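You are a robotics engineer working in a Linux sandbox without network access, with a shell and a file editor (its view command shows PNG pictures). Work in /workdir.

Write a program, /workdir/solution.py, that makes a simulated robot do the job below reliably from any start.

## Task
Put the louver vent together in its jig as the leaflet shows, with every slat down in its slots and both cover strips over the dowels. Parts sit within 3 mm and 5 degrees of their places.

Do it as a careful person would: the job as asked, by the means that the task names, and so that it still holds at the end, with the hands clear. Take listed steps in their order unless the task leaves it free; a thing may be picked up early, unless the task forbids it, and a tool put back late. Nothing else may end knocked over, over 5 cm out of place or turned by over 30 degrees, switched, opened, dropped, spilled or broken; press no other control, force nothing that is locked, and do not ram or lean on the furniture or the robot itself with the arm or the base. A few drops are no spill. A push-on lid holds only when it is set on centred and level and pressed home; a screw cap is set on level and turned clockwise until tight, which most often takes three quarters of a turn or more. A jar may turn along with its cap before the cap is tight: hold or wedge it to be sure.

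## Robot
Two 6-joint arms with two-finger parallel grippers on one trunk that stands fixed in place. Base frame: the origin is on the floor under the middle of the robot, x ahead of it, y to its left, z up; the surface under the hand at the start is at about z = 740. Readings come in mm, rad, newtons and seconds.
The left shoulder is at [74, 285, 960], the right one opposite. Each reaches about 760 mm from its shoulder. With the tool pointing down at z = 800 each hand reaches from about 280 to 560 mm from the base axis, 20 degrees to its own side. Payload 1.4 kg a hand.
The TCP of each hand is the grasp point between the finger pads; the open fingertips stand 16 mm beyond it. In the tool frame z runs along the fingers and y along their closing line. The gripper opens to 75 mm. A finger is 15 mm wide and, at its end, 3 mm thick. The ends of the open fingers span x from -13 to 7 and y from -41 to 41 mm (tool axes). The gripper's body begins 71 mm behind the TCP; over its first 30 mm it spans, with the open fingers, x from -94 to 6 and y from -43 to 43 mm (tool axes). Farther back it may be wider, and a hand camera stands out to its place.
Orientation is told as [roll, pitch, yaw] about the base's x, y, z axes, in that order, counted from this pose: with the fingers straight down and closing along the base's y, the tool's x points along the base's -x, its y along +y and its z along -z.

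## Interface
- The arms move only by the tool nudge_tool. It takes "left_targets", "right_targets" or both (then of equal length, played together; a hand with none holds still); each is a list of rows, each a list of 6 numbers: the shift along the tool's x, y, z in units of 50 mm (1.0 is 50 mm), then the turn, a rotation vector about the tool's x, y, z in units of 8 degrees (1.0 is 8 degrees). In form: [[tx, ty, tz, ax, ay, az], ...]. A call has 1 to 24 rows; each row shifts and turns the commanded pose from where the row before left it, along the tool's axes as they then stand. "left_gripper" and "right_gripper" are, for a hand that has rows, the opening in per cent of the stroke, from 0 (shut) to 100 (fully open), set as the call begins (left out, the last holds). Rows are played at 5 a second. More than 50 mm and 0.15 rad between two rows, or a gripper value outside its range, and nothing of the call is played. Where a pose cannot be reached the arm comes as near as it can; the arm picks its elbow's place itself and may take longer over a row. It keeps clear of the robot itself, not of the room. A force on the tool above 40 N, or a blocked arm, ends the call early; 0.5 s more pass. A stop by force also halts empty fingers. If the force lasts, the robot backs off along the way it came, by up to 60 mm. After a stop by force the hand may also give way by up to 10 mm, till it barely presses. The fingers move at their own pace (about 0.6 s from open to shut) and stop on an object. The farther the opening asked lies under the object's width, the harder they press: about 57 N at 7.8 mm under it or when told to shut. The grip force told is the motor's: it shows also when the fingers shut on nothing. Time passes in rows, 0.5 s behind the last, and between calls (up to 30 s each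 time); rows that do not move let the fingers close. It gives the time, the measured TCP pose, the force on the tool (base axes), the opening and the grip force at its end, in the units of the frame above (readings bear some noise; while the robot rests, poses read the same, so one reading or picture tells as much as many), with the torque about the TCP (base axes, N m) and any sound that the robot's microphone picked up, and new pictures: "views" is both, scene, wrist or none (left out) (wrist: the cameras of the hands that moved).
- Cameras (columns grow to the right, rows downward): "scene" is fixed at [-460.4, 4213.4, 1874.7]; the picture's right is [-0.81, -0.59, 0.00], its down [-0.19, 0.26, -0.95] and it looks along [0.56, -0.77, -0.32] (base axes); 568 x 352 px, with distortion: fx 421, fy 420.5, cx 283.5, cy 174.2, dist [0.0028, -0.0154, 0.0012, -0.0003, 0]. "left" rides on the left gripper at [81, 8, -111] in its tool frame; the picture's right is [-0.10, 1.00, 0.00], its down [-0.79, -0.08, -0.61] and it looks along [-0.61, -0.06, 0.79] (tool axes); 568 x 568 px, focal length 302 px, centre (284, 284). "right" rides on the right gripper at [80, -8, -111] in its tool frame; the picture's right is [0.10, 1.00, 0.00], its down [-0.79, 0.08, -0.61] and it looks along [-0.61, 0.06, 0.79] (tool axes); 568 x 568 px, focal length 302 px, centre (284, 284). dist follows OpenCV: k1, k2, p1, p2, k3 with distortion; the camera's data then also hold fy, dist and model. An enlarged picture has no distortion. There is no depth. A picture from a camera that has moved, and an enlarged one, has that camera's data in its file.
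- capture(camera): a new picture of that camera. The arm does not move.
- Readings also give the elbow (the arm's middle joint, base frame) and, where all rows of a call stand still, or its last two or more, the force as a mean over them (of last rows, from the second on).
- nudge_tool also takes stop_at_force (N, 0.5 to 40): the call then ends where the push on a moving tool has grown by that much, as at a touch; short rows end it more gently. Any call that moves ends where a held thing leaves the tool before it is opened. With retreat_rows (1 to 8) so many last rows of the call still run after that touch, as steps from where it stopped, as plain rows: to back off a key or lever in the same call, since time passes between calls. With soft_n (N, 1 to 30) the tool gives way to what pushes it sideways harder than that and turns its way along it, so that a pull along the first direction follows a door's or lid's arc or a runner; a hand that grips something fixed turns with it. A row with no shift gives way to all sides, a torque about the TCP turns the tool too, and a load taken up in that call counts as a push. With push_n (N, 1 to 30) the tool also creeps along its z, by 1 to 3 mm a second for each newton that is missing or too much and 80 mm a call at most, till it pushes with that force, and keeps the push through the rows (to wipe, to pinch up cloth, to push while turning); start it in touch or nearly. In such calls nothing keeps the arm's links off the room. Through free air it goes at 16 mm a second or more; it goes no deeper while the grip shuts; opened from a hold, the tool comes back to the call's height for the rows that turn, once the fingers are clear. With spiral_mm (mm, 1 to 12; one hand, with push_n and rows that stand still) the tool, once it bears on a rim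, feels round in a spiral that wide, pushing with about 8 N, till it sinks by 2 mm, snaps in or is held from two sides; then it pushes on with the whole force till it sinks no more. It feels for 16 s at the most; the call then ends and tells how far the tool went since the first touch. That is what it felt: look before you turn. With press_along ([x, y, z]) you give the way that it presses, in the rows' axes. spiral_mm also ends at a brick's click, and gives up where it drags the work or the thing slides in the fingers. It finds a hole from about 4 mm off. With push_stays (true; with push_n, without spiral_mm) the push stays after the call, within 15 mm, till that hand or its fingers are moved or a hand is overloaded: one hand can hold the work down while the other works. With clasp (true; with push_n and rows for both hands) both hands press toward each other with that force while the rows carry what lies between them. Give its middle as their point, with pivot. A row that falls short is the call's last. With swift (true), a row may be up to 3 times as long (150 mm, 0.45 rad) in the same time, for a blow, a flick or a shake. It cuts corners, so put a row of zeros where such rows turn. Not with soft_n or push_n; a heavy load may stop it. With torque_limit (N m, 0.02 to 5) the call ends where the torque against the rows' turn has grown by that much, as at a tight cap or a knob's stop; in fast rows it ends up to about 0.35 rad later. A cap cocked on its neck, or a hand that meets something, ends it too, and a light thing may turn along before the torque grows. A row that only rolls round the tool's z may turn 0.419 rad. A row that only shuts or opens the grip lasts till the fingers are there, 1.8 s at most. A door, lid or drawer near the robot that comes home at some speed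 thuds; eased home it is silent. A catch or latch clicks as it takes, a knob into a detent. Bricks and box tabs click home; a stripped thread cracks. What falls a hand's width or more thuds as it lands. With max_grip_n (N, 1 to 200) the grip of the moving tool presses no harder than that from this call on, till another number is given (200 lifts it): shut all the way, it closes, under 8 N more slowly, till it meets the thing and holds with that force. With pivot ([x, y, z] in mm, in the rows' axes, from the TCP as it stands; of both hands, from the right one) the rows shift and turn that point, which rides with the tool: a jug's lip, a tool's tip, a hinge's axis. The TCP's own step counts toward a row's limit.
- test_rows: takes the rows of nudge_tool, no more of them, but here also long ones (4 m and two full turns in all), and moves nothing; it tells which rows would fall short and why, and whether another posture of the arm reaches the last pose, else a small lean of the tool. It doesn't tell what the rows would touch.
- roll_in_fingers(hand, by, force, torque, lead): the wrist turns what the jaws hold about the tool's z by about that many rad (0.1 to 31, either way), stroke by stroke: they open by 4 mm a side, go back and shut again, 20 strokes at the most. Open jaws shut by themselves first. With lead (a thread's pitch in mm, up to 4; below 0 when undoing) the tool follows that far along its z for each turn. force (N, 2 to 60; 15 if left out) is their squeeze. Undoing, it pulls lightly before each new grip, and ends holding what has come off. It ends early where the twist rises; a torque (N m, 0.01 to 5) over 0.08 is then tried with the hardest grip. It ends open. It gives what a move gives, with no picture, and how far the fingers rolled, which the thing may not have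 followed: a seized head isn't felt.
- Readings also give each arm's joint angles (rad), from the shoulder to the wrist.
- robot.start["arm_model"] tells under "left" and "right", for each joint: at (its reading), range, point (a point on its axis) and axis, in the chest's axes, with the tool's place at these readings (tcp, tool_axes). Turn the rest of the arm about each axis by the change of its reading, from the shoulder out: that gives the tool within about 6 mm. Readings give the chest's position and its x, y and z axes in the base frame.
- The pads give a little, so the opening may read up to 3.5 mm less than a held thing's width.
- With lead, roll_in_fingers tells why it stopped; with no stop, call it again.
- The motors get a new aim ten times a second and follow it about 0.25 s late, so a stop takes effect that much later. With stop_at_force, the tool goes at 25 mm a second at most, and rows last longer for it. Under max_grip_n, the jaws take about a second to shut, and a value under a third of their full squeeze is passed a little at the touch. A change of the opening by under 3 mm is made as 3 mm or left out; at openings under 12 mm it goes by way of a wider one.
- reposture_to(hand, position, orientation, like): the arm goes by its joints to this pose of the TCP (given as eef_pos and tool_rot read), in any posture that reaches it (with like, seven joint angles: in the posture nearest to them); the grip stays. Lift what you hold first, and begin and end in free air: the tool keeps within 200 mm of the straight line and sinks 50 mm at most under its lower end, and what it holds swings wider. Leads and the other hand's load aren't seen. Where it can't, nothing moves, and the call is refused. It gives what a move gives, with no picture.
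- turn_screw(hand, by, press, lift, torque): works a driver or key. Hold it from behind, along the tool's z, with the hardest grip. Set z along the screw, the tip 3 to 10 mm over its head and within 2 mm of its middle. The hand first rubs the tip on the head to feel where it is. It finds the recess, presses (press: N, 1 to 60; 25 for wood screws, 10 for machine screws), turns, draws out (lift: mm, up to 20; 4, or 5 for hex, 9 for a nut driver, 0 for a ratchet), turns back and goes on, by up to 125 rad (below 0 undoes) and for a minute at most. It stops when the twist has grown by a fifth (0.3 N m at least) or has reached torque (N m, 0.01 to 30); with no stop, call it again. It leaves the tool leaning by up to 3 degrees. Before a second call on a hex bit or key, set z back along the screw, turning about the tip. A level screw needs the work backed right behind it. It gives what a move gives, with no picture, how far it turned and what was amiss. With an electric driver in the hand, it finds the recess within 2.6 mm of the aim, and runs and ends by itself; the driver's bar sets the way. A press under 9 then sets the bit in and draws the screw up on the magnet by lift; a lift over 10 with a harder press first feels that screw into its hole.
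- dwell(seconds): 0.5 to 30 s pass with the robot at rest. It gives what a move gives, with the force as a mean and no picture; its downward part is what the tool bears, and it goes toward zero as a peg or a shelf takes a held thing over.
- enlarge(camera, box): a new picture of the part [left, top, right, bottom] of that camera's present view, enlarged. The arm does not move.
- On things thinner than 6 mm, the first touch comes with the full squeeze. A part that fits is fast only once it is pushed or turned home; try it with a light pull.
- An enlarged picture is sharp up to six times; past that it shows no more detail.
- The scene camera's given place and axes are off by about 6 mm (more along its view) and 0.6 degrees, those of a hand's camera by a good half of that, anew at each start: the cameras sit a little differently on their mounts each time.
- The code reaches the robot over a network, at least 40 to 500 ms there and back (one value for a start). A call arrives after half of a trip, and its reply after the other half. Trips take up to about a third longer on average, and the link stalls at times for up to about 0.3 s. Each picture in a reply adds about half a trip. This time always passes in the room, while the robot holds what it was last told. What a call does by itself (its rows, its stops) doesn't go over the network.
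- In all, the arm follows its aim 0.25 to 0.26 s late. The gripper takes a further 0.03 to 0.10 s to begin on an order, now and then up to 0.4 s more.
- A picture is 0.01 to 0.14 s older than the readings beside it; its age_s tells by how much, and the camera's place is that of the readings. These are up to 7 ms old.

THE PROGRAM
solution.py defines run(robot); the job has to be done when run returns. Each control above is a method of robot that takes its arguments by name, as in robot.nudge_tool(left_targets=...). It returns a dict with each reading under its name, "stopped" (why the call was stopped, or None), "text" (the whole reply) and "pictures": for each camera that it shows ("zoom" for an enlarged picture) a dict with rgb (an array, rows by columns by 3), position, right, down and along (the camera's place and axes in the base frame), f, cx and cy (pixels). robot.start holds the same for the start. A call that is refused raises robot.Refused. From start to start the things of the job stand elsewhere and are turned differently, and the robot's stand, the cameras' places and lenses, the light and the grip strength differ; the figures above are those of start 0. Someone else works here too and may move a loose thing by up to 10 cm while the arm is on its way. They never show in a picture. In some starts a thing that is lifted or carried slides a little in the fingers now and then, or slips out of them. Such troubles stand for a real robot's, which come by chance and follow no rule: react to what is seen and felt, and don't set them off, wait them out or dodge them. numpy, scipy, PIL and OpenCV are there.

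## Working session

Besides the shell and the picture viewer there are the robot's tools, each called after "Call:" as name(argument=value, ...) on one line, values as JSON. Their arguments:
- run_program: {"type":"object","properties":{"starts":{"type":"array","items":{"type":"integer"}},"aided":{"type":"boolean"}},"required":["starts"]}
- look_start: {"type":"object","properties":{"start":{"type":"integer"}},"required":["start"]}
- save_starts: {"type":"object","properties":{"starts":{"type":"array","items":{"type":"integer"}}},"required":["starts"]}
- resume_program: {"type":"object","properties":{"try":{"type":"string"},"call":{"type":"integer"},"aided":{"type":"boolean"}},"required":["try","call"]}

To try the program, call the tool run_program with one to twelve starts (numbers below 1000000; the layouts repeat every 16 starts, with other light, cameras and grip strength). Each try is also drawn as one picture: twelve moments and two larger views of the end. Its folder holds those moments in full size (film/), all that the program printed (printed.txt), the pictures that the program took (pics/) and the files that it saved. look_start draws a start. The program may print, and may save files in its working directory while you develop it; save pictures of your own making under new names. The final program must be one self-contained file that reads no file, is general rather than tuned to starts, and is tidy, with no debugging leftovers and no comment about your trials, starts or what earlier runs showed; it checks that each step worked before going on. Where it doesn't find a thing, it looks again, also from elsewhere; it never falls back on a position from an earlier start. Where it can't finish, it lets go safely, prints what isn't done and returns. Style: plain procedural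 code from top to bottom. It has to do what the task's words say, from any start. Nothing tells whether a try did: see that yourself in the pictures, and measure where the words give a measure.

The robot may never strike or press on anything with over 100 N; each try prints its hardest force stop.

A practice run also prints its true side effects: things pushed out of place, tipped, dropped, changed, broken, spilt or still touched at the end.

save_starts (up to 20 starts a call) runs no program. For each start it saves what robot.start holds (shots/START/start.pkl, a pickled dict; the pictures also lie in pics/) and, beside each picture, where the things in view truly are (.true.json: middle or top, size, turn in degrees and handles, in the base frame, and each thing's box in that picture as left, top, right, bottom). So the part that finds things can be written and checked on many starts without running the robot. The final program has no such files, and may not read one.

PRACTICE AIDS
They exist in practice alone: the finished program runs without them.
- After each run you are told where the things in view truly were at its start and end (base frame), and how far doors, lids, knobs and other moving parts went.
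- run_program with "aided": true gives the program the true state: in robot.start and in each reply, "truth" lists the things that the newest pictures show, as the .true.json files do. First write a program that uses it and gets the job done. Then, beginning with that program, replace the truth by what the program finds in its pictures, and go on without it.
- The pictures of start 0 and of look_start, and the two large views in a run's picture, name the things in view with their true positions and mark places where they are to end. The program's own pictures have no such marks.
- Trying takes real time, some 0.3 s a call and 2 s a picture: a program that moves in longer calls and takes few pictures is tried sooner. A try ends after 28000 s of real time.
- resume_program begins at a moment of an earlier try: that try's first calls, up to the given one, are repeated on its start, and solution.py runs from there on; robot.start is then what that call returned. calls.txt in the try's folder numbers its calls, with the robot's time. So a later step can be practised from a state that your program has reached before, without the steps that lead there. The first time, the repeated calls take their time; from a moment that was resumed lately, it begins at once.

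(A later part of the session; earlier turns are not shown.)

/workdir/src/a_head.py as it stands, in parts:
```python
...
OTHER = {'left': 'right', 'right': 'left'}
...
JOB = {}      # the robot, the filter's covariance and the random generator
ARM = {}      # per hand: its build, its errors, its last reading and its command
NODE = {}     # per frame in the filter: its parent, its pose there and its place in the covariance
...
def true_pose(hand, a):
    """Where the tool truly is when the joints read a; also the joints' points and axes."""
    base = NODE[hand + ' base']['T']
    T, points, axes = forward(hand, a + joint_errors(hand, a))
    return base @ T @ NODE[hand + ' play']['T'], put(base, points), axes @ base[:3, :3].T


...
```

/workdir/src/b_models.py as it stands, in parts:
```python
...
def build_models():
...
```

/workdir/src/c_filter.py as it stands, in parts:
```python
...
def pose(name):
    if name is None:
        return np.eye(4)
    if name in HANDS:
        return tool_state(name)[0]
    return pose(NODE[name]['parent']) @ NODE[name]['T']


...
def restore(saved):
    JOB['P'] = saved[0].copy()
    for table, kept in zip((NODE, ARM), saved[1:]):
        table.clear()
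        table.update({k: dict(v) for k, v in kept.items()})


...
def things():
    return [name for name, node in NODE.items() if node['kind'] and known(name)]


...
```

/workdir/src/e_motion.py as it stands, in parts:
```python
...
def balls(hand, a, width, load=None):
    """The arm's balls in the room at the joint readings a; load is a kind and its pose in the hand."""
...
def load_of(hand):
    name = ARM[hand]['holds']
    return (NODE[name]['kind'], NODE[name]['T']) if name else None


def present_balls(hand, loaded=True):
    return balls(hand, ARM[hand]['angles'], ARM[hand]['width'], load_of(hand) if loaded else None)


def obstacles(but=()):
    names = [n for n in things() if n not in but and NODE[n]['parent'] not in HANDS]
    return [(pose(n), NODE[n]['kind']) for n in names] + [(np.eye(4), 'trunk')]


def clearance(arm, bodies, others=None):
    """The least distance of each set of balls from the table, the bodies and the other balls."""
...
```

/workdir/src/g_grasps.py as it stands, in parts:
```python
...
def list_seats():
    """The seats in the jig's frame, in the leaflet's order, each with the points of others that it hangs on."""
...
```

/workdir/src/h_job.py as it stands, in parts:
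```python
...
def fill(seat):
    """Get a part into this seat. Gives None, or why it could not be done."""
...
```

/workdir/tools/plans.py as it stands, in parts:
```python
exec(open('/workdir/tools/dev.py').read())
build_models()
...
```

```bash
cd /workdir && cat src/d_vision.py
```

```text
# ---------------------------------------------------------------- fitting edges to pictures

FREE_ROWS = 392                # below this row the hand's own body fills its picture
FIT_FLOOR = spread(0.12, 0.04)


def make_view(hand, picture):
    rgb = np.asarray(picture['rgb'])
    return dict(hand=hand, reply=JOB['reply'], f=picture['f'], centre=np.array([picture['cx'], picture['cy']]) - 0.5,
                log=np.log(rgb.astype(np.float32) + 12), horizon=(FREE_ROWS - 284) / 302)


def project(view, points):
    return view['f'] * points[..., :2] / np.maximum(points[..., 2:], 1) + view['centre']


def in_picture(view, points, border=4):
    pixels = project(view, points)
    inside = ((pixels > border) & (pixels < len(view['log']) - 1 - border)).all(-1)
    return inside & (points[..., 2] > 30) & (points[..., 1] < view['horizon'] * points[..., 2])


def finger_offsets(width):
    return {'finger+': shift(y=width / 2), 'finger-': shift(y=-width / 2)}


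def hand_bodies(T, width, own=False):
    """What a hand hides, as pose, kind and margin."""
    bodies = [(T @ offset, kind, 2.0) for kind, offset in finger_offsets(width).items()]
    return bodies if own else bodies + [(T, 'palm', 2.0)]


def bodies_in_room(hand):
    bodies = [(pose(name), NODE[name]['kind'], -0.3) for name in things()]
    for h in HANDS:
        bodies += hand_bodies(pose(h), ARM[h]['width'], h == hand)
    return bodies


def hidden(eye, points, bodies):
    """True where the line of sight from the eye to a point passes through a body."""
    hit = np.zeros(len(points), bool)
    rays = unit(points - eye)
    for T, kind, margin in bodies:
        model, to = MODEL[kind], T[:3, 3] - eye
        near = ~hit & (to @ to - np.maximum(rays @ to, 0) ** 2 < 1.1 * model['half'] @ model['half'])
        if near.any():
            normals = model['solids'][..., :3]
            outside = normals @ (-to @ T[:3, :3]) + model['solids'][..., 3] - margin
            rate = np.einsum('nk,spk->nsp', (points[near] - eye) @ T[:3, :3], normals)
            t = -outside / np.where(np.abs(rate) < 1e-9, 1e-9, rate)
            enter, leave = np.where(rate <= -1e-9, t, 0).max(2), np.where(rate > -1e-9, t, 1).min(2)
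            hit[near] = (np.maximum(enter, 0) < np.minimum(leave, 1)).any(1)
    return hit


def model_edges(kind, T, eye):
    """Edge samples of a thing in its own frame; those of a dowel depend on where it is seen from."""
    if kind != 'dowel':
        return MODEL[kind]['edges']
    x, y, z = put(inv(T), [eye])[0]
    t = np.radians([-50, -25, 0, 25, 50])
    edges = [MODEL[kind]['edges']]
    for end in (-1, 1):
        side = -1 if x * end > 29 else 1
        radius, reach = (3.2, 29) if abs(x - 29 * end) < np.hypot(y, z) else (5, 27)
        edges.append(np.c_[triple(end * reach, radius * np.sin(t), side * radius * np.cos(t)),
                           triple(0, np.cos(t), -side * np.sin(t)), 1 + 0 * t])
    edges = np.vstack(edges)
    R = turn([np.arctan2(-y, z), 0, 0])
    return np.c_[edges[:, :3] @ R.T, edges[:, 3:6] @ R.T, edges[:, 6]]


def visible_edges(view, C, kind, T, bodies):
    """The samples that the camera at C sees, their pixels and normals, and how a twist moves them."""
    edges = model_edges(kind, T, C[:3, 3])
    seen = inv(C) @ T
    edges = edges[in_picture(view, put(seen, edges[:, :3]))]
    edges = edges[~hidden(C[:3, 3], put(T, edges[:, :3]), bodies)]
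    points = put(seen, edges[:, :3])
    tangents = project(view, points + edges[:, 3:6] @ seen[:3, :3].T) - project(view, points)
    long = np.linalg.norm(tangents, axis=1) > 0.15 * view['f'] / points[:, 2]
    edges, points, tangents = edges[long], points[long], unit(tangents[long])
    normals = np.c_[-tangents[:, 1], tangents[:, 0]]
    pull = np.c_[normals, -(normals * points[:, :2]).sum(1) / points[:, 2]] * view['f'] / points[:, 2:]
    pull = pull @ seen[:3, :3]
    return edges, project(view, points), normals, np.c_[pull, np.cross(edges[:, :3], pull)]


def sample(image, pixels):
    flat = pixels.reshape(len(pixels), -1, 2).astype(np.float32)
    values = cv2.remap(image, flat[..., 0], flat[..., 1], cv2.INTER_LINEAR, borderMode=cv2.BORDER_REPLICATE)
    return values.reshape(pixels.shape[:-1] + image.shape[2:])


def edge_peaks(view, pixels, normals, reach, blur, inward=None):
    """Offsets and strengths of the clearest steps along each normal; with inward, of steps to red."""
    steps = np.arange(-reach - 3, reach + 3.1, 0.5)
    along = pixels[:, None] + steps[:, None] * normals[:, None]
    sideways = 1.5 * np.c_[normals[:, 1], -normals[:, 0]][:, None]
    profile = sum(sample(view['log'], along + s * sideways) for s in (-1, 0, 1)) / 3
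    slope = gaussian_filter1d(profile, 2 * blur, axis=1, order=1)[:, 6:-6] * 2 * blur / 0.9
    if inward is None:
        slope = np.sqrt((slope ** 2).mean(2))
    else:
        slope = 2 * (slope[..., 0] - slope[..., 1]) * np.sign((normals * inward).sum(1, keepdims=True))
    inner = slope[:, 1:-1]
    tops = np.where((inner > slope[:, :-2]) & (inner >= slope[:, 2:]) & (inner > 0.012), inner, 0)
    j = np.argsort(-tops, axis=1)[:, :3 + reach // 6]
    a, b, c, height = (np.take_along_axis(v, j, 1) for v in (slope[:, :-2], inner, slope[:, 2:], tops))
    offsets = (j + 1 + np.clip(0.5 * (a - c) / np.minimum(a - 2 * b + c, -1e-9), -0.5, 0.5)) / 2 - reach
    return offsets, height ** 2 / (height ** 2 + 0.04 ** 2)


def best_draw(offsets, strengths, weights, A, reach, fine):
    """The draw z of the prior whose shifts A z meet the most edges, by annealed sampling."""
    rng, steps = JOB['rng'], np.arange(-reach, reach + 0.1, 0.5)
    rows = np.arange(len(A)) * (len(steps) + 2)
    draws = rng.standard_normal((1500, 6))
    draws[0] = 0
    width = max(np.sqrt((A ** 2).sum(1).mean()) / 3, fine)
    while True:
        table = (strengths[..., None] * np.exp(-0.5 * ((offsets[..., None] - steps) / width) ** 2)).max(1)
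        table = np.pad(table * weights[:, None], ((0, 0), (1, 1))).ravel()
        stride = np.linalg.cholesky(np.linalg.inv(3 * A.T @ A / len(A) / width ** 2 + 4 * np.eye(6)))
        for _ in range(2):
            bins = np.clip(np.rint(2 * (draws @ A.T + reach)).astype(int) + 1, 0, len(steps) + 1)
            score = table[bins + rows].sum(1) - 0.7 * (draws ** 2).sum(1)
            best = draws[np.argsort(-score)[:20]]
            draws = np.repeat(best, 20, 0) + rng.standard_normal((400, 6)) @ stride.T * rng.uniform(0.2, 1.2, (400, 1))
            draws[::20] = best
        if width <= fine:
            return best[0]
        width = max(width / 1.7, fine)


def fit_edges(view, C, kind, T, prior, bodies):
    """Fit one model to a view. Gives the measurement and how well the edges bear it out, or None."""
    d, own = np.zeros(6), [] if kind == 'fingers' else [kind]
    for first in (True, False):
        moved = T @ twist(d)
        edges, pixels, normals, J = visible_edges(view, C, kind, moved, bodies + [(moved, k, -0.3) for k in own])
        if len(edges) < 10:
            return None
        weights = edges[:, 6]
        scale = view['f'] / np.median(put(inv(C) @ moved, edges[:, :3])[:, 2])
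        fine = np.hypot(0.7, 0.3 * scale)
        doubt = np.sqrt(np.einsum('ni,ij,nj->n', J, prior, J).mean()) if first else 0
        reach = int(np.clip(3 * doubt + 3 * fine, 4, 70))
        inward = project(view, (inv(C) @ moved)[:3, 3]) - pixels if kind == 'dowel' else None
        offsets, strengths = edge_peaks(view, pixels, normals, reach, np.hypot(0.85, 0.25 * scale), inward)
        offsets += (J @ d)[:, None]
        if doubt > fine:
            root = np.linalg.cholesky(prior)
            d = root @ best_draw(offsets, strengths, weights, J @ root, reach, 1.2 * fine)
        for width in fine * np.array([1.5, 1.2, 1, 1, 1]):
            near = strengths * np.exp(-0.5 * ((offsets - (J @ d)[:, None]) / width) ** 2)
            total = near.sum(1)
            borne = total / (total + 0.15)
            W = J.T * (borne * weights / (1.3 * width) ** 2)
            H, g = W @ J, W @ ((near * offsets).sum(1) / np.maximum(total, 1e-12))
            d = prior @ np.linalg.solve(np.eye(6) + H @ prior, g)
        if np.abs(J @ d).max() < 2 * fine:
            break
    met = near.max(1)
    ends = (np.abs(J[:, 0]) > 0.5 * np.linalg.norm(J[:, :3], axis=1)) & (np.abs(edges[:, 0]) > 0.75 * MODEL[kind]['half'][0])
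    tally = np.array([[weights[part] @ met[part], weights[part].sum()] for part in (~ends, ends)])
    return dict(H=H, g=g, twist=d, tally=tally)


def support(tally):
    """A tally holds the edge samples that were met and those in sight: of the body, and of the ends."""
    return tally[:, 0].sum() / (tally[:, 1].sum() + 3)


def credit(tally):
    """Like support, but the ends count for much: a bar that slid along itself misses only there."""
    return (tally[:, 0] / (tally[:, 1] + (8, 3))) @ (0.6, 0.4)


def measure(view, name, least=0.42):
    """Fit a thing to a view and take the fit in if the picture bears it out. Gives the edge tally."""
    camera, kind, T = view['hand'] + ' camera', NODE[name]['kind'], pose(name)
    C = pose(camera)
    if not in_picture(view, put(inv(C) @ T, MODEL[kind]['edges'][::2, :3])).any():
        return np.zeros((2, 2))
    A = relation(name, camera)
    bodies = [b for b in bodies_in_room(view['hand']) if b[1] != kind or not np.array_equal(b[0], T)]
    fit = fit_edges(view, C, kind, T, A @ JOB['P'] @ A.T + np.diag(FIT_FLOOR ** 2), bodies)
    if fit is None:
        return np.zeros((2, 2))
    if support(fit['tally']) > least:
        absorb(A, fit['H'], fit['g'], FIT_FLOOR)
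    return fit['tally']


def measure_fingers(view):
    """Fit the open fingers to their own camera's picture, which tells how it sits on its mount."""
    take_reading(view['reply'])
    hand, camera = view['hand'], view['hand'] + ' camera'
    both = [MODEL[kind]['edges'] + np.r_[T[:3, 3], 0, 0, 0, 0] for kind, T in finger_offsets(ARM[hand]['width']).items()]
    MODEL['fingers'] = dict(MODEL['finger+'], edges=np.vstack(both))
    A = relation(hand, camera)
    fit = fit_edges(view, pose(camera), 'fingers', pose(hand), A @ JOB['P'] @ A.T + np.diag(FIT_FLOOR ** 2), [])
    if fit and support(fit['tally']) > 0.55:
        absorb(A, fit['H'], fit['g'], spread(0.3, 1.0))


def measure_all(view, names=None):
    """Fit the things to a view, those that the camera's place is best fixed by first."""
    take_reading(view['reply'])
    C = inv(pose(view['hand'] + ' camera'))

    def worth(name):
        edges = MODEL[NODE[name]['kind']]['edges']
        own = JOB['P'][NODE[name]['at'], NODE[name]['at']]
        sure = 1 if name == 'jig' else 1 / (1 + np.trace(own[:3, :3]))
        return sure * in_picture(view, put(C @ pose(name), edges[:, :3])).sum()

    names = [n for n in things() if n not in ('leaflet', 'comb', 'block')] if names is None else names
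    return {name: measure(view, name) for name in sorted(names, key=worth, reverse=True)}


# ---------------------------------------------------------------- finding things

def on_level(view, C, pixels, height):
    """Where the rays through these pixels meet a level plane."""
    rays = np.concatenate([(pixels - view['centre']) / view['f'], np.ones(pixels.shape[:-1] + (1,))], -1) @ C[:3, :3].T
    return C[:3, 3] + rays * (height - C[2, 3]) / np.minimum(rays[..., 2:], -1e-3)


def off_stops(points):
    """How far points in the jig's frame lie beside the middle lines of its stops."""
    x, y = np.abs(points[..., 0]) - STOP[0] - 8.5, np.abs(points[..., 1]) - STOP[1] - 8.5
    return np.minimum(np.hypot(x - np.clip(x, -63, 0), y), np.hypot(x, y - np.clip(y, -53, 0)))


def sight_jig(view):
    """Lay the stops over the red pixels of a view, then fit the jig's edges. True if they hold."""
    take_reading(view['reply'])
    saved, camera, rng = snapshot(), view['hand'] + ' camera', JOB['rng']
    r, g, b = cv2.split(cv2.GaussianBlur(view['log'], (0, 0), 0.7))
    pixels = np.argwhere((r - 2 * g + b)[:FREE_ROWS] > 0.4)[:, ::-1]
    ground = on_level(view, pose(camera), pixels, TABLE + BOARD + 10)
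    near = np.flatnonzero(np.hypot(ground[:, 0], ground[:, 1]) < 1000)
    if len(near) < 200:
        return False
    near = rng.choice(near, 150, p=unit(np.linalg.norm(ground[near] - pose(camera)[:3, 3], axis=1)) ** 2)
    if 'jig' not in NODE:
        middle = np.percentile(ground[near], [10, 90], axis=0).mean(0)
        set_node('jig', None, shift(*middle[:2], TABLE), spread((70, 70, 0), (0, 0, 15)), 'jig')
    A, eye = relation('jig', camera), inv(pose('jig')) @ pose(camera)
    rays = np.c_[(pixels[near] - view['centre']) / view['f'], np.ones(len(near))]
    root = np.linalg.cholesky(A @ JOB['P'] @ A.T)
    draws = rng.standard_normal((6000, 6))
    for width in np.geomspace(40, 7, 14):
        eyes = inv(twist(draws @ root.T)) @ eye
        way = rays @ np.swapaxes(eyes[:, :3, :3], 1, 2)
        hits = eyes[:, None, :3, 3] + way * (BOARD + 10 - eyes[:, None, 2:3, 3]) / np.minimum(way[..., 2:], -1e-3)
        score = np.exp(-0.5 * (off_stops(hits) / width) ** 2).sum(1) - 0.6 * (draws ** 2).sum(1)
        order = np.argsort(-score)[:60]
        best, hits = draws[order], hits[order[0]]
        draws = best[rng.integers(60, size=1200)] + rng.multivariate_normal(np.zeros(6), 0.7 * np.cov(best.T), 1200)
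    met = hits[off_stops(hits) < 14]
    if (np.bincount((met[:, :2] > 0) @ [1, 2], minlength=4) > 4).sum() >= 3:
        seen, H = inv(eye) @ twist(root @ best[0]), np.diag(spread(5, 1.5) ** -2.0)
        for last in (False, False, True):
            P = JOB['P'].copy()
            absorb(relation('jig', camera), H, H @ untwist(inv(pose('jig')) @ pose(camera) @ seen), FIT_FLOOR)
            JOB['P'] = JOB['P'] if last else P
        if support(measure(view, 'jig')) > 0.5:
            return True
    restore(saved)
    return False


def prepare_search(view):
    """Straight segments of a view, and how strongly it shows an edge of each of eight directions."""
    if 'segments' in view:
        return
    smooth = cv2.GaussianBlur(view['log'], (0, 0), 0.8)
    gx, gy = (cv2.Sobel(smooth, cv2.CV_32F, a, 1 - a) / 8 for a in (1, 0))
    xx, xy, yy = (cv2.GaussianBlur((a * b).mean(2), (0, 0), 0.8) for a, b in ((gx, gx), (gx, gy), (gy, gy)))
    maps = []
    for t in np.arange(8) * np.pi / 4:
        power = np.maximum(1.5 * ((xx - yy) * np.cos(t) + 2 * xy * np.sin(t)) - (xx + yy) / 2, 0)
        maps.append(cv2.GaussianBlur(power / (power + 0.045 ** 2), (0, 0), 1.0))
    free = np.ones(xx.shape, np.uint8)
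    free[int(view['centre'][1] + view['horizon'] * view['f']):] = 0
    camera = inv(NODE[view['hand'] + ' camera']['T'])
    for side in (-1, 1):
        points = finger_points(side) + (0, side * view['reply'][view['hand'] + '_width'] / 2, 0)
        cv2.fillConvexPoly(free, cv2.convexHull(project(view, put(camera, points)).astype(np.int32)), 0)
    free = cv2.erode(free, np.ones((9, 9), np.uint8), borderValue=0)
    view['maps'] = np.where(free, np.array(maps), -1).astype(np.float16)
    warm = smooth[..., 0] - smooth[..., 1]
    around = cv2.medianBlur(np.clip(100 * warm + 100, 0, 255).astype(np.uint8), 41) / 100 - 1
    warmth = np.clip((warm - np.maximum(around, np.percentile(warm[free > 0], 60))) / 0.13, 0, 1)
    warmth[cv2.dilate((smooth @ np.float32([1, -2, 1]) > 0.45).astype(np.uint8), np.ones((5, 5))) > 0] = 0
    view['warmth'] = np.where(free, warmth, -1).astype(np.float16)
    grey = cv2.normalize(smooth.mean(2), None, 0, 255, cv2.NORM_MINMAX).astype(np.uint8)
    found = cv2.createLineSegmentDetector(cv2.LSD_REFINE_STD, 0.8, 0.6, 1.2).detect(grey)[0]
    ends = np.zeros((0, 2, 2)) if found is None else found.reshape(-1, 2, 2).astype(float)
    middle = np.clip(ends.mean(1), 0, len(free) - 1).astype(int)
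    view['segments'] = ends[(np.linalg.norm(ends[:, 0] - ends[:, 1], axis=1) > 20) & (free[middle[:, 1], middle[:, 0]] > 0)]


def top_outline(name, rest):
    """About a hundred samples of the upper edges of a thing at rest, with those of the slats in it."""
    kind, rows = NODE[name]['kind'], []
    members = [(rest, kind)]
    if kind == 'comb':
        members = [(rest @ NODE[n]['T'], 'slat') for n in family(name)[1:]]
    for T, kind in members:
        edges = model_edges(kind, T, T[:3, 3] + 1000 * UP)
        edges = np.c_[put(T, edges[:, :3]), edges[:, 3:6] @ T[:3, :3].T, edges[:, 6]]
        upper = (edges[:, 2] > T[2, 3] - 0.1) & (np.abs(edges[:, 5]) < 0.1)
        rows.append(edges[upper | (kind == 'leaflet')])
    edges = np.vstack(rows)
    lengthwise = np.abs(edges[:, 3]) > 0.99
    level = edges[lengthwise, 2].max()
    guides = np.unique(np.round(edges[lengthwise & (edges[:, 2] > level - 0.1), 1], 1))
    guides = guides if len(members) > 1 else guides[[0, -1]]
    edges[:, 6] = np.where(lengthwise, 0.6 / lengthwise.sum(), 0.4 / max((~lengthwise).sum(), 1))
    edges = edges[JOB['rng'].permutation(len(edges))[:100]]
    return edges, guides, level


def look_up(maps, layer, pixels):
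    pixels = np.clip(np.rint(pixels), 0, maps.shape[1] - 1).astype(int)
    return maps[layer, pixels[..., 1], pixels[..., 0]].astype(np.float32)


def outline_score(view, C, edges, T):
    """Evidence of a view for an outline at each pose, and the share of it that the view shows."""
    seen = inv(C) @ T
    pixels = project(view, put(seen, edges[:, :3]))
    tangents = project(view, put(seen, edges[:, :3] + edges[:, 3:6])) - pixels
    way = np.rint(np.arctan2(tangents[..., 0], -tangents[..., 1]) * 8 / np.pi).astype(int) % 8
    value = look_up(view['maps'], way, pixels)
    weights = edges[:, 6] / edges[:, 6].sum()
    return np.maximum(value, 0) @ weights, (value >= 0) @ weights


def distinct(places, score, count, mm, degrees):
    """The best places, no two of them alike."""
    kept, order = [], np.argsort(-score)[:3000]
    while len(order) and len(kept) < count:
        kept.append(order[0])
        d = places[order] - places[order[0]]
        order = order[(np.hypot(d[:, 0], d[:, 1]) > mm) | (np.abs((d[:, 2] + 180) % 360 - 180) > degrees)]
    return places[kept], score[kept]


def level_pose(places, height):
    return shift(places[:, 0], places[:, 1], height) @ spin(z=places[:, 2])


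def places_by_edges(name, views, cameras, rest, height):
    """Lay the outline along the straight segments of each view. Gives the places and their judge."""
    edges, guides, level = top_outline(name, rest)
    half, found = np.abs(edges[:, 0]).max(), [np.zeros((0, 3))]
    turns = (0, 180) if 'stile' in name or name == 'comb' else (0,)
    for view, C in zip(views, cameras):
        places = []
        for a, b in on_level(view, C, view['segments'], height + level)[..., :2] @ [1, 1j]:
            spare = half + 8 - abs(b - a) / 2
            if 0 < spare < 0.8 * half + 8 and abs(a + b) < 2200:
                slide, guide, flip = grid(np.arange(-spare, spare, 4), guides, turns)
                yaw = np.angle(b - a) + np.radians(flip)
                middle = (a + b) / 2 + (slide - 1j * guide) * np.exp(1j * yaw)
                places.append(np.c_[middle.real, middle.imag, np.degrees(yaw)])
        if places:
            places = vacant(name, np.vstack(places), rest, height)
            value, share = outline_score(view, C, edges[:50], level_pose(places, height))
            found.append(distinct(places, (value + 0.06) / (share + 0.4), 25, 8, 3)[0])

    def judge(places):
        T = level_pose(places, height)
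        value, share = np.sum([outline_score(view, C, edges, T) for view, C in zip(views, cameras)], 0)
        return (value + 0.06) / (share + 0.6)

    return np.vstack(found), judge


def places_by_colour(name, views, cameras, rest, height):
    """Dowels are redder than the wood round them. Gives places for them or their block, and the judge."""
    axis = triple([10, -4, 23] if name == 'block' else [0, -22, 22], 0, 0)
    members = [NODE[n]['T'] for n in family(name)[1:]] or [np.eye(4)]
    spots = np.vstack([put(rest @ T, axis) for T in members])

    def evidence(points):
        value = np.array([look_up(view['warmth'][None], 0, project(view, put(inv(C), points)))
                          for view, C in zip(views, cameras)])
        return np.maximum(value, 0).sum(0) / ((value >= 0).sum(0) + 0.6)

    def judge(places):
        value = evidence(put(level_pose(places, height), spots)).reshape(len(places), len(members), 3)
        return (value.mean(2) + value.min(2)).mean(1) / 2

    cells = triple(*grid(np.arange(120, 900, 3), np.arange(-750, 750, 3), height + spots[0, 2]))
    cells = distinct(cells, evidence(cells), 150, 4, 1)[0]
    k, yaw = grid(np.arange(len(cells)), np.arange(0, 360, 3))
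    middle = cells[k] @ [1, 1j, 0] - (spots[0] @ [1, 1j, 0]) * np.exp(1j * np.radians(yaw))
    return vacant(name, np.c_[middle.real, middle.imag, yaw], rest, height), judge


def likely_places(name, views, rest, floor):
    """The poses, with their scores, at which a thing lying on this floor fits all the views best."""
    half, cameras = MODEL[NODE[name]['kind']]['half'], []
    height = floor + np.abs(rest[2, :3]) @ half
    for view in views:
        take_reading(view['reply'])
        prepare_search(view)
        cameras.append(pose(view['hand'] + ' camera'))
    method = places_by_colour if NODE[name]['kind'] in ('dowel', 'block') else places_by_edges
    places, judge = method(name, views, cameras, rest, height)
    if not len(places):
        return []
    for count, stride in ((40, 3.0), (20, 2.0), (10, 1.0)):
        places = np.repeat(distinct(places, judge(places), count, 10, 4)[0], 20, 0)
        steps = JOB['rng'].standard_normal(places.shape) * stride * (1, 1, 30 / half[0])
        places = places + steps * (np.arange(len(places)) % 20 > 0)[:, None]
    if 'stile' not in name and len(family(name)) == 1:
        places[:, 2] %= 180
    places, score = distinct(places, judge(places), 5, 14, 5)
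    return list(zip(score, level_pose(places, height) @ rest))


def vacant(name, places, rest, height):
    """Those places at which a thing would be clear of the other things."""
    half = np.abs(rest[:3, :3]) @ MODEL[NODE[name]['kind']]['half']
    foot = triple(*grid(np.linspace(-0.9, 0.9, 5), (-0.7, 0.7), -1)) * half + 3 * UP
    places = places[(places[:, 0] > 100) & (np.abs(places[:, 1]) < 900)]
    for T, kind in obstacles(family(name)):
        size = MODEL[kind]['half']
        near = np.hypot(*(places[:, :2] - T[:2, 3]).T) < np.linalg.norm(half) + np.linalg.norm(size)
        points = put(inv(T) @ level_pose(places[near], height), foot)
        near[near] = (np.abs(points) < size - 1).all(-1).any(-1)
        places = places[~near]
    return places


def rest_on(name, T, mm, degrees):
    """Start a thing afresh at a pose in the room, lying level there."""
    upright = np.abs(T[2, :3]) ** 2
    sigmas = spread(mm + (0.25 - mm) * upright, 0.12 + (degrees - 0.12) * upright)
    set_node(name, 'jig', inv(pose('jig')) @ T, sigmas)


def try_pose(name, T, views):
    """Set a thing at a pose and fit it to the views. Gives the tally of its edges."""
    rest_on(name, T, 2.5, 150 / MODEL[NODE[name]['kind']]['half'][0])
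    members = [n for n in family(name) if n not in ('comb', 'block')]
    return sum(sum(measure_all(view, members).values()) for view in views)


def find(names, views, rests=((np.eye(4), TABLE),), least=0.45):
    """Look all over these views for things, in each way that they may lie, and keep the best find."""
    saved, best = snapshot(), (least, None)
    for name in names:
        guesses = [guess for rest, floor in rests for guess in likely_places(name, views, rest, floor)]
        guesses.sort(key=lambda guess: -guess[0])
        for rough, T in guesses[:5]:
            if rough > 0.75 * guesses[0][0]:
                score = credit(try_pose(name, T, views))
                if score > best[0]:
                    best = score, snapshot()
                restore(saved)
    if best[1]:
        restore(best[1])
    return bool(best[1])


def list_things():
    """Name all the things of the job; the slats and dowels begin in their holders."""
    for name in ('leaflet', 'comb', 'block', 'near stile', 'far stile', 'rail 1', 'rail 2', 'strip 1', 'strip 2'):
        set_node(name, 'jig', np.eye(4), np.zeros(6), name.rstrip(' 12'))
        NODE[name]['known'] = False
    for k in range(8):
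        set_node(f'slat {k + 1}', 'comb', shift(0, 28 * k - 98, 16), spread((1, 0.4, 0.2), (1.5, 0.1, 0.3)), 'slat')
    for k in range(4):
        set_node(f'dowel {k + 1}', 'block', shift(45 * k - 67.5, 0, 23) @ spin(y=-90),
                 spread((0.2, 0.6, 0.6), (0, 1.5, 1.5)), 'dowel')
```

```bash
cd /workdir && cat tools/trace.py tools/build.sh tools/dev.py tools/vs.py; cat runs/009_start14/trace.txt | tail -60; tail -60 solution.py
```

```text
# development tail: wraps the program's functions, writes trace.txt, overlay pictures and a replay log
import pickle,time,os,traceback
np.set_printoptions(precision=1,suppress=True,linewidth=200)
TR=dict(f=None,n=0,calls=0,views=0,t0=time.time(),log=[],stop=globals().get('STOP_AFTER'),pics=True,quiet=0)
def note(*a):
    print(f"[{TR['calls']}]",*a,file=TR['f'],flush=True)
def _draw(v,names=None):
    im=np.clip(np.exp(v['log'])-12,0,255)[...,::-1]/255.;im=(255*im**.8).astype(np.uint8)
    im=cv2.resize(im,None,fx=1.5,fy=1.5,interpolation=cv2.INTER_CUBIC);C=pose(v['hand']+' camera');B=bodies_in_room(v['hand'])
    for n in things():
        if n in('comb','block'):continue
        e,uv,nn,J=visible_edges(v,C,NODE[n]['kind'],pose(n),B)
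        for p in (uv+.5)*1.5-.5: cv2.circle(im,tuple((p*16).astype(int).tolist()),18,(255,0,255) if names and n in names else (0,255,0),-1,cv2.LINE_AA,4)
    cv2.imwrite(f"v{v['id']:03d}.jpg",im[::-1,::-1],[1,85])
def _wrap(name,before=None,after=None):
    f=globals()[name]
    def g(*a,**k):
        c=before(*a,**k) if before else None
        try: r=f(*a,**k)
        except Setback as e:
            if not getattr(e,'told',0): e.told=1;note('SETBACK in',name,':',e)
            raise
        if after: after(r,c,*a,**k)
        return r
    globals()[name]=g
def _tell(leg):
    G=leg['grasp'];k=NODE[leg['name']]['kind']
    o=f"{leg['name']} {leg['hand']} cost {leg['cost']:.1f} tip {put(G,[(0,0,16)])[0]} z {G[:3,2].round(2).tolist()}"
    if 'approach' in leg: o+=f" open {leg['opening']:.0f} askew {min(gap(leg['approach'],S@G)[1] for S in symmetries(k)):.0f}"
    return o+(f" stop {leg['stopover'][:3,3]} aloft {leg['aloft']}" if 'stopover' in leg else f" lift {leg['part'][2,3]:.1f} rel {leg['release']:.0f}")
def _dt(A,B): d=untwist(inv(A)@B);return np.r_[d[:3],np.degrees(d[3:])]
def _mv(r,c,*a): TR['views']+=1;r['id']=TR['views']
_wrap('make_view',after=_mv)
_wrap('next_leg',after=lambda r,c,s:note('LEG',_tell(r)))
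def _rf(r,c,name,views,*a,**k):
    s=snapshot();t=[measure_all(v,[name])[name] for v in views];restore(s)
    note('  refit',name,r,'v',[v['id'] for v in views],'moved',_dt(c,NODE[name]['T']),'tally',*[x.round().astype(int).ravel().tolist() for x in t])
    if TR['pics']:
        for v in views: take_reading(v['reply']);_draw(v,[name])
    restore(s)
_wrap('refit',lambda name,*a,**k:NODE[name]['T'],_rf)
_wrap('settle',lambda *a,**k:TR['calls'],lambda r,c,h,T,*a,**k:note('  settle',h[0],TR['calls']-c,_dt(T,pose(h))) if TR['calls']-c>2 or gap(T,pose(h))[0]>1 else 0)
_wrap('set_grip',after=lambda r,c,h,w:note(f"  grip {h[0]} {w:.0f} -> {ARM[h]['width']} {JOB['reply'][h+'_grip_force']}N"))
_wrap('off_seat',after=lambda r,c,*a:note('  off',r.ravel()))
def _fd(r,c,names,views,*a,**k):
    note('  find',names,r,[(n,pose(n)[:3,3].round().tolist(),round(np.degrees(np.arctan2(pose(n)[1,0],pose(n)[0,0])))) for n in names if known(n)],'v',views[0]['id'],views[-1]['id'])
    if len(views)<5 and TR['pics']:
        s=snapshot()
        for v in views: take_reading(v['reply']);_draw(v,names)
        restore(s)
_wrap('find',after=_fd)
for _n in('take','leave','put_in','check_seat','go','glide','choose_view','plan_leg'): _wrap(_n)
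for _n in('search','push_home'): _wrap(_n,lambda *a,_n=_n:note(' ',_n,[x for x in a if isinstance(x,str)]))
class _Stop(BaseException): pass
def _fb(seat):
    pickle.dump((snapshot(),JOB['reply'],JOB['rng'],JOB['seated'],TR['calls'],TR['views']),open(f"state{len(JOB['seated']):02d}.pkl",'wb'))
    if TR['stop'] is not None and len(JOB['seated'])>=TR['stop']: raise _Stop()
    note('SEAT',len(JOB['seated']),seat['title'],f"t={time.time()-TR['t0']:.0f} cpu={time.process_time():.0f}")
_wrap('fill',_fb)
class _Robot:
    def __init__(s,r): s.r=r;s.start=r.start;s.file=open('log.pkl','wb');s.keep('start',{},r.start)
    def keep(s,n,k,q):
        q=dict(q)
        if q.get('pictures'): q['pictures']={c:dict(p,rgb=cv2.imencode('.png',np.asarray(p['rgb']))[1]) for c,p in q['pictures'].items() if c!='scene'}
        pickle.dump((n,k,q),s.file);s.file.flush()
    def __getattr__(s,n):
        if n=='Refused': return s.r.Refused
        def f(**k):
            q=getattr(s.r,n)(**k);TR['calls']+=1;s.keep(n,k,q)
            if q.get('stopped'): note('  STOPPED',q['stopped'])
            for l in q['text'].split('\n'):
                if 'reach' in l or 'sound' in l or 'hear' in l: note('  TEXT',l[:200])
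            return q
        return f
_run=run
def run(robot):
    TR['f']=TR['f'] or open('trace.txt','w')
    try: _run(robot if getattr(robot,'replay',0) is True else _Robot(robot))
    except _Stop: pass
    except Exception: note(traceback.format_exc());print(traceback.format_exc()[-300:])
    note('END',len(JOB['seated']),f"t={time.time()-TR['t0']:.0f} cpu={time.process_time():.0f}");print('seated',len(JOB['seated']))
#!/bin/bash
# build.sh [stop_after|clean]
cd /workdir; cat src/*.py > solution.py
if [ "$1" != clean ]; then echo "STOP_AFTER=${1:-None}" >> solution.py; cat tools/trace.py >> solution.py; fi
python3 -m py_compile solution.py && wc -l solution.py
import os,sys,glob,pickle,time
os.environ['OMP_NUM_THREADS']=os.environ['OPENBLAS_NUM_THREADS']='1'
for _f in sorted(glob.glob('/workdir/src/*.py')): exec(compile(open(_f).read(),_f,'exec'))
np.set_printoptions(precision=2,suppress=True,linewidth=190)
def rgb_of(v): return np.clip(np.exp(v['log'])-12,0,255).astype(np.uint8)
def draw(v,names=None,scale=1,gamma=.8,fingers=False):
    im=(255*(rgb_of(v)[...,::-1]/255.)**gamma).astype(np.uint8)
    im=cv2.resize(im,None,fx=scale,fy=scale,interpolation=cv2.INTER_CUBIC);C=pose(v['hand']+' camera');B=bodies_in_room(v['hand'])
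    L=[(NODE[n]['kind'],pose(n),B) for n in (things() if names is None else names)]
    if fingers: L+=[(k,pose(v['hand'])@o,[]) for k,o in finger_offsets(ARM[v['hand']]['width']).items()]
    for k,T,B in L:
        e,uv,n,J=visible_edges(v,C,k,T,B)
        for p,q in zip((uv+.5)*scale-.5,n):
            t=np.array([q[1],-q[0]])*1.2*scale
            cv2.line(im,tuple(((p-t)*16).astype(int).tolist()),tuple(((p+t)*16).astype(int).tolist()),(0,255,0),1,cv2.LINE_AA,4)
    return im[::-1,::-1]
def sheet(ims,cols,path='/workdir/view/a.jpg',scale=1):
    ims=[cv2.resize(np.ascontiguousarray(i),None,fx=scale,fy=scale,interpolation=cv2.INTER_AREA) for i in ims]
    ims+=[0*ims[0]]*(-len(ims)%cols)
    cv2.imwrite(path,np.vstack([np.hstack(ims[i:i+cols]) for i in range(0,len(ims),cols)]),[1,88])
def load_survey(run):
    L=pickle.load(open(f'/workdir/runs/{run}/log.pkl','rb'));NODE.clear();ARM.clear();build_models();start_filter(L[0]);V=[]
    for r in L[1:]:
        take_reading(r)
        for h,p in (r.get('pictures') or {}).items(): V.append(make_view(h,p))
    return L,V
def truth_of(L):
    T={}
    for r in L:
        tr=r.get('truth') or []
        for t in (tr['things'] if isinstance(tr,dict) else tr): T[(t['name'],tuple(t['centre']))]=t
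    return list(T.values())
def miss(name,TR):
    key=NODE[name]['kind'].split()[-1];c=[t for t in TR if t['name'].endswith(key)]
    if not c: return np.full(2,np.nan)
    d=[pose(name)[:2,3]-t['centre'][:2] for t in c];return min(d,key=np.linalg.norm)
def ortho(v,T,P):
    return sample(rgb_of(v),project(v,put(inv(pose(v['hand']+' camera'))@T,P.reshape(-1,3))).reshape(P.shape[:2]+(2,)))[...,::-1].copy()
def full_survey(run):
    L,V=load_survey(run);sight_jig(V[0]);sight_jig(V[7])
    for v in V: measure_all(v)
    list_things();o=[]
    for n in ('comb','near stile','far stile','strip 1','strip 2','rail 1','rail 2','block','leaflet'):
        find(n,V,least=.3);o.append(JOB['score'][0])
        if n=='far stile': tell_stiles_apart(V)
    return L,V,np.array(o)
import sys,cv2,numpy as np,glob
run=glob.glob(f'/workdir/runs/{sys.argv[1]}')[0];cols=int(sys.argv[2]);size=int(sys.argv[3]);ims=[]
for k in sys.argv[4:]:
    im=cv2.imread(f'{run}/v{int(k):03d}.jpg');im=cv2.resize(im,(size,size),interpolation=cv2.INTER_AREA)
    cv2.putText(im,k,(5,22),0,.7,(0,255,255),2);ims.append(im)
ims+=[0*ims[0]]*(-len(ims)%cols)
cv2.imwrite('/workdir/view/a.jpg',np.vstack([np.hstack(ims[i:i+cols]) for i in range(0,len(ims),cols)]),[1,88])
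[84]   refit far stile True v [24, 25] moved [-0.1  0.6 -0.3  0.3  0.  -0.1] tally [161, 208, 30, 37] [84, 107, 11, 17]
[84]   off [-0.1  0.8 -0.3 -0.1  0.4 -0.4]
[84] SEAT 1 near stile t=143 cpu=13
[84] LEG near stile left cost 0.0 tip [-0.7  0.  -3. ] z [0.0, 0.0, -1.0] open 58 askew 0 lift 0.0 rel 54
[87]   refit near stile True v [26] moved [-0.5  0.   0.3 -0.   0.  -0. ] tally [77, 101, 10, 17]
[91]   settle l 4 [ 1.6 -0.5  2.   0.2  0.3 -0.1]
[93]   grip l 0 -> 37.4 58.0N
[98]   refit near stile True v [27] moved [ 0.   0.  -1.7 -0.2 -0.1 -0.1] tally [42, 52, 0, 0]
[98] LEG near stile left cost 0.0 tip [-0.7 -0.  -1.3] z [-0.0, 0.0, -1.0] lift 0.0 rel 53
[106]   settle l 4 [ 1.1 -0.4 -1.8 -0.   0.   0.2]
[112]   refit near stile False v [28, 29] moved [0. 0. 0. 0. 0. 0.] tally [44, 110, 9, 36] [43, 52, 0, 0]
[112] SETBACK in put_in : the near stile was not seen in the hand
[112] LEG near stile left cost 0.0 tip [-0.7 -0.  -1.3] z [-0.0, 0.0, -1.0] lift 0.0 rel 53
[115] SETBACK in choose_view : there is no free view
[115] LEG near stile left cost 0.0 tip [-0.7 -0.  -1.3] z [-0.0, 0.0, -1.0] lift 0.0 rel 53
[120]   settle l 4 [ 0.9  1.2 -0.4  0.  -0.1 -0.1]
[120] SETBACK in choose_view : there is no free view
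[120] LEG near stile left cost 0.0 tip [-0.7 -0.  -1.3] z [-0.0, 0.0, -1.0] lift 0.0 rel 53
[123] SETBACK in choose_view : there is no free view
[123] LEG near stile left cost 0.0 tip [-0.7 -0.  -1.3] z [-0.0, 0.0, -1.0] lift 0.0 rel 53
[128]   settle l 4 [-0.1 -0.1 -1.2  0.1  0.  -0.1]
[128] SETBACK in choose_view : there is no free view
[128] LEG near stile left cost 0.0 tip [-0.7 -0.  -1.3] z [-0.0, 0.0, -1.0] lift 0.0 rel 53
[130] SETBACK in choose_view : there is no free view
[130] LEG near stile left cost 0.0 tip [-0.7 -0.  -1.3] z [-0.0, 0.0, -1.0] lift 0.0 rel 53
[132] SETBACK in choose_view : there is no free view
[132] LEG near stile left cost 0.0 tip [-0.7 -0.  -1.3] z [-0.0, 0.0, -1.0] lift 0.0 rel 53
[137]   settle l 4 [ 1.9 -0.2 -0.4  0.2  0.1  0. ]
[144]   refit near stile True v [31, 32] moved [-0.1  0.1  0.1  0.4  0.   0.1] tally [91, 107, 13, 23] [43, 52, 0, 0]
[148]   off [-0.3  0.3 -1.8 -0.3 -0.7 -0.4]
[148]   off [-0.3  0.3 -1.8 -0.3 -0.7 -0.4]
[151]   refit near stile True v [34] moved [ 0.2  0.   0.4  0.2  0.1 -0.2] tally [84, 100, 14, 21]
[151]   off [-0.6  0.2 -0.8 -0.6  0.4 -0.1]
[152]   grip l 53 -> 53.5 0.1N
[158]   refit near stile True v [36, 37] moved [ 0.3 -0.5 -0.4  0.2  0.   0. ] tally [164, 203, 16, 21] [91, 112, 11, 15]
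[158]   off [-0.3  0.6 -0.4 -0.3  0.5 -0.5]
[158] SEAT 2 left rail t=317 cpu=17
[158] LEG rail 2 right cost 3.5 tip [-15.9   0.    1.9] z [0.71, 0.0, -0.71] open 58 askew 0 lift 1.0 rel 54
[163]   refit rail 2 True v [39] moved [-0.   0.5 -0.5 -0.  -0.  -0.1] tally [56, 60, 0, 0]
[167]   settle r 4 [-3.7 -0.8 -1.9  0.2 -0.1 -0.2]
[169]   grip r 0 -> 37.4 57.7N
[174]   settle r 4 [-0.8  0.7  0.  -0.   0.2  0. ]
[176]   refit rail 2 True v [40] moved [ 2.  -0.1  4.   0.  -0.3 -0.6] tally [38, 56, 4, 7]
[176] LEG rail 2 right cost 1.6 tip [-17.9  -0.1  -1.9] z [0.7, 0.01, -0.71] lift 1.0 rel 53
[177] SETBACK in go : there is no free way
[177] LEG rail 2 right cost 1.6 tip [-17.9  -0.1  -1.9] z [0.7, 0.01, -0.71] lift 1.0 rel 53
[177] SETBACK in go : there is no free way
[177] LEG rail 2 right cost 1.6 tip [-17.9  -0.1  -1.9] z [0.7, 0.01, -0.71] lift 1.0 rel 53
[177] SETBACK in go : there is no free way
[177] LEG rail 2 right cost 1.6 tip [-17.9  -0.1  -1.9] z [0.7, 0.01, -0.71] lift 1.0 rel 53
[177] SETBACK in go : there is no free way
[177] LEG rail 2 right cost 1.6 tip [-17.9  -0.1  -1.9] z [0.7, 0.01, -0.71] lift 1.0 rel 53
[177] SETBACK in go : there is no free way
[177] LEG rail 2 right cost 1.6 tip [-17.9  -0.1  -1.9] z [0.7, 0.01, -0.71] lift 1.0 rel 53
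[177] SETBACK in go : there is no free way
[177] LEG rail 2 right cost 1.6 tip [-17.9  -0.1  -1.9] z [0.7, 0.01, -0.71] lift 1.0 rel 53
[177] SETBACK in go : there is no free way
[177] LEG rail 2 right cost 1.6 tip [-17.9  -0.1  -1.9] z [0.7, 0.01, -0.71] lift 1.0 rel 53
[177] SETBACK in go : there is no free way
[180] END 2 t=396 cpu=31
        if name and ARM[hand]['width'] < 1.2:
            let_go(hand, 0)
            forget(name)


def fill(seat):
    """Get a part into this seat. Gives None, or why it could not be done."""
    setbacks, JOB['eyes'] = [], []
    for _ in range(24):
        try:
            notice_drops()
            leg = next_leg(seat)
            if 'approach' in leg:
                take(leg)
            elif 'stopover' in leg:
                leave(leg)
            else:
                put_in(leg, seat, len(JOB['eyes']))
                check_seat(leg['hand'], leg['name'], seat)
                seat['name'] = leg['name']
                JOB['seated'].append(leg['name'])
                return None
        except Setback as setback:
            setbacks.append(setback)
            if len(setbacks) > 7:
                break
    return setbacks[-1] if setbacks else 'it took too many steps'


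def run(robot):
    JOB.update(robot=robot, seated=[])
    build_models()
    start_filter(robot.start)
    for hand in HANDS:
        measure_fingers(make_view(hand, robot.start['pictures'][hand]))
    survey()
    for seat in list_seats():
        why = fill(seat)
        if why:
            print(f'Not done: the {seat["title"]} and what follows it; {why}.')
            break
    for hand in HANDS:
        go(hand, park_pose(hand))
import pickle
def run(robot):
    JOB.update(robot=robot, seated=[]);build_models();start_filter(robot.start);out=[]
    for hand,T in (('right',shift(330,-250,860)@spin(y=180)),('right',shift(500,-150,850)@spin(y=160)),('left',shift(420,200,850)@spin(z=-70)@spin(y=180))):
        go(hand,T);a0=solve(hand,T)[0]
        def do(tag,ds):
            play(hand,command_for(hand,a0+np.radians(np.array(ds,float))));out.append((hand,tag,a0,ARM[hand]['angles'],JOB['reply'][hand+'_joint angles'],ARM[hand]['read'],command_for(hand,a0)))
        pat=np.array([1,1,-1,1,1,1.])
        for s in (1,-1):
            do('slow',[s*pat*x for x in (1,2,2.5,2.5,2,1.6,1.2,.9,.6,.3,0)])
        for s in (1,-1):
            do('fast',[s*pat*x for x in (1.5,2.5,2.5,2.5,0)])
        for s in (1,-1):
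            do('pre',[s*pat*x for x in (1.5,2.5,2.5,1.5,.7,0)]+[pat*np.array([.6,1,1.3,1,.9,.9])*(1-k/12)*(-1)**k for k in range(12)]+[0*pat])
        for s in (1,-1):
            do('pre2',[s*pat*x for x in (1.5,2.5,2.5,1.5,.7,0)]+[pat*np.array([.6,1,1.3,1,.9,.9])*(1-k/16)*(-1)**(k//2) for k in range(16)]+[0*pat])
        pickle.dump(out,open('out.pkl','wb'))
```

```bash
cd /workdir && cat > tools/replay.py <<'EOF'
# exec after dev.py:  replay(run, state, calls=None) runs fill() from a saved state on the logged replies
import pickle
class _Done(BaseException): pass
def load_log(run):
    L=[];f=open(glob.glob(f'/workdir/runs/{run}')[0]+'/log.pkl','rb')
    while True:
        try: L.append(pickle.load(f))
        except Exception: return L
def decode(q):
    q=dict(q)
    if q.get('pictures'): q['pictures']={c:dict(p,rgb=cv2.imdecode(p['rgb'],1)) for c,p in q['pictures'].items()}
    return q
class Replay:
    replay=True
    class Refused(Exception): pass
    def __init__(s,L,at,until): s.L=L;s.at=at;s.until=until;s.start=decode(L[0][2])
    def __getattr__(s,n):
        def f(**k):
            s.at+=1
            if s.at>=len(s.L) or s.at>s.until or s.L[s.at][0]!=n: print('replay ends at',s.at,n);raise _Done()
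            return decode(s.L[s.at][2])
        return f
def load_state(run,name):
    build_models();s=pickle.load(open(glob.glob(f'/workdir/runs/{run}')[0]+f'/{name}.pkl','rb'))
    restore(s[0]);JOB.update(reply=s[1],rng=s[2],seated=s[3],eyes=[]);seats=list_seats()
    for seat,n in zip(seats,s[3]): seat['name']=n
    return s,seats
def replay(run,k,until=1e9):
    s,seats=load_state(run,f'state{k:02d}');JOB['robot']=Replay(load_log(run),s[4],until)
    try: print(fill(seats[k]))
    except _Done: pass
    return seats
EOF
cat > /tmp/t1.py <<'EOF'
exec(open('/workdir/tools/dev.py').read());exec(open('/workdir/tools/replay.py').read())
_fp=find_path;last=[]
def find_path(hand,goal,width,margin=20):
    r=_fp(hand,goal,width,margin)
    if r is None:
        last.append((hand,goal,width));raise _Done()
    return r
seats=replay('009_start14',2)
hand,goal,width=last[0]
print(hand,np.degrees(goal),np.degrees(ARM[hand]['angles']),width)
print(np.degrees(ARM[hand]['low']),np.degrees(ARM[hand]['high']))
print(true_pose(hand,goal)[0],pose(hand),pose(OTHER[hand]))
bodies, others, load = obstacles(), present_balls(OTHER[hand]), load_of(hand)
a=np.linspace(ARM[hand]['angles'],goal,20);arms=balls(hand,a,width,load)
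print(np.c_[clearance(arms, bodies),clearance(arms, [], others), clearance(arms, []) - 50])
for n in things(): print(n,pose(n)[:3,3],round(np.degrees(np.arctan2(pose(n)[1,0],pose(n)[0,0]))),clearance(arms,[(pose(n),NODE[n]['kind'])]).min().round())
EOF
python3 /tmp/t1.py
```

```text
right [ 70.72 -22.05  23.84  64.53 -41.34  66.53] [ -6.31 -30.06  43.75  56.98  39.63 -58.34] 37.4
[-148.01 -178.01  -11.74  -74.25  -87.99 -118.  ] [172.99  27.99 161.26 101.75  88.01 118.  ]
[[ -0.71  -0.01   0.7  327.68]
 [  0.03   1.     0.04 220.81]
 [ -0.7    0.05  -0.71 826.73]
 [  0.     0.     0.     1.  ]] [[  -0.36   -0.88    0.3   605.58]
 [  -0.63    0.47    0.62 -284.74]
 [  -0.69    0.03   -0.72  813.25]
 [   0.      0.      0.      1.  ]] [[ -1.     0.    -0.08 290.29]
 [  0.     1.    -0.   339.24]
 [  0.08  -0.    -1.   967.06]
 [  0.     0.     0.     1.  ]]
[[ 43.14  43.14  -6.86]
 [ 22.15  32.66 -17.34]
 [ -3.28  23.48 -26.52]
 [-27.49  14.04 -35.96]
 [-35.15   6.05 -43.95]
 [-36.87  -0.38 -50.38]
 [-32.54  -5.21 -55.21]
 [-32.74  -9.19 -59.19]
 [-28.49 -11.86 -61.86]
 [-20.07 -12.43 -62.43]
 [-19.14 -11.16 -61.16]
 [-16.76  -8.18 -58.18]
 [-13.03  -3.61 -53.61]
 [ -6.12   1.48 -48.52]
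 [-13.29   8.13 -41.87]
 [-10.09  16.33 -33.67]
 [ -4.74  26.   -24.  ]
 [-12.13  23.71 -13.57]
 [ -1.8    7.22  -2.81]
 [ 10.86   6.87   7.24]]
jig [353.15  69.94 740.  ] 0 -12.0
leaflet [702.17 110.88 872.36] 79 -37.0
comb [ 290.59 -240.35  749.95] 86 -12.0
block [ 294.52 -386.83  750.96] 177 -12.0
near stile [251.62  69.81 771.18] -90 -12.0
far stile [454.75  70.01 771.16] -90 -13.0
rail 1 [ 450.93 -300.72  758.92] 89 -12.0
rail 2 [ 618.95 -258.98  803.42] 62 -17.0
strip 1 [370.65 443.25 746.15] 179 -12.0
strip 2 [414.5  540.87 745.88] 13 -12.0
slat 1 [ 388.7  -247.64  765.97] 86 -12.0
slat 2 [ 360.5  -245.55  765.96] 86 -12.0
slat 3 [ 332.5  -243.33  766.05] 86 -12.0
slat 4 [ 304.51 -241.42  765.99] 86 -12.0
slat 5 [ 276.54 -239.3   765.96] 86 -12.0
slat 6 [ 248.55 -237.2   765.94] 86 -12.0
slat 7 [ 220.64 -235.17  765.95] 86 -12.0
slat 8 [ 192.68 -233.11  765.74] 86 -12.0
dowel 1 [ 362.1  -390.14  773.86] 20 -12.0
dowel 2 [ 317.06 -387.94  774.03] 110 -12.0
dowel 3 [ 272.03 -385.54  774.01] -114 -12.0
dowel 4 [ 226.92 -383.62  773.94] -114 -12.0
```

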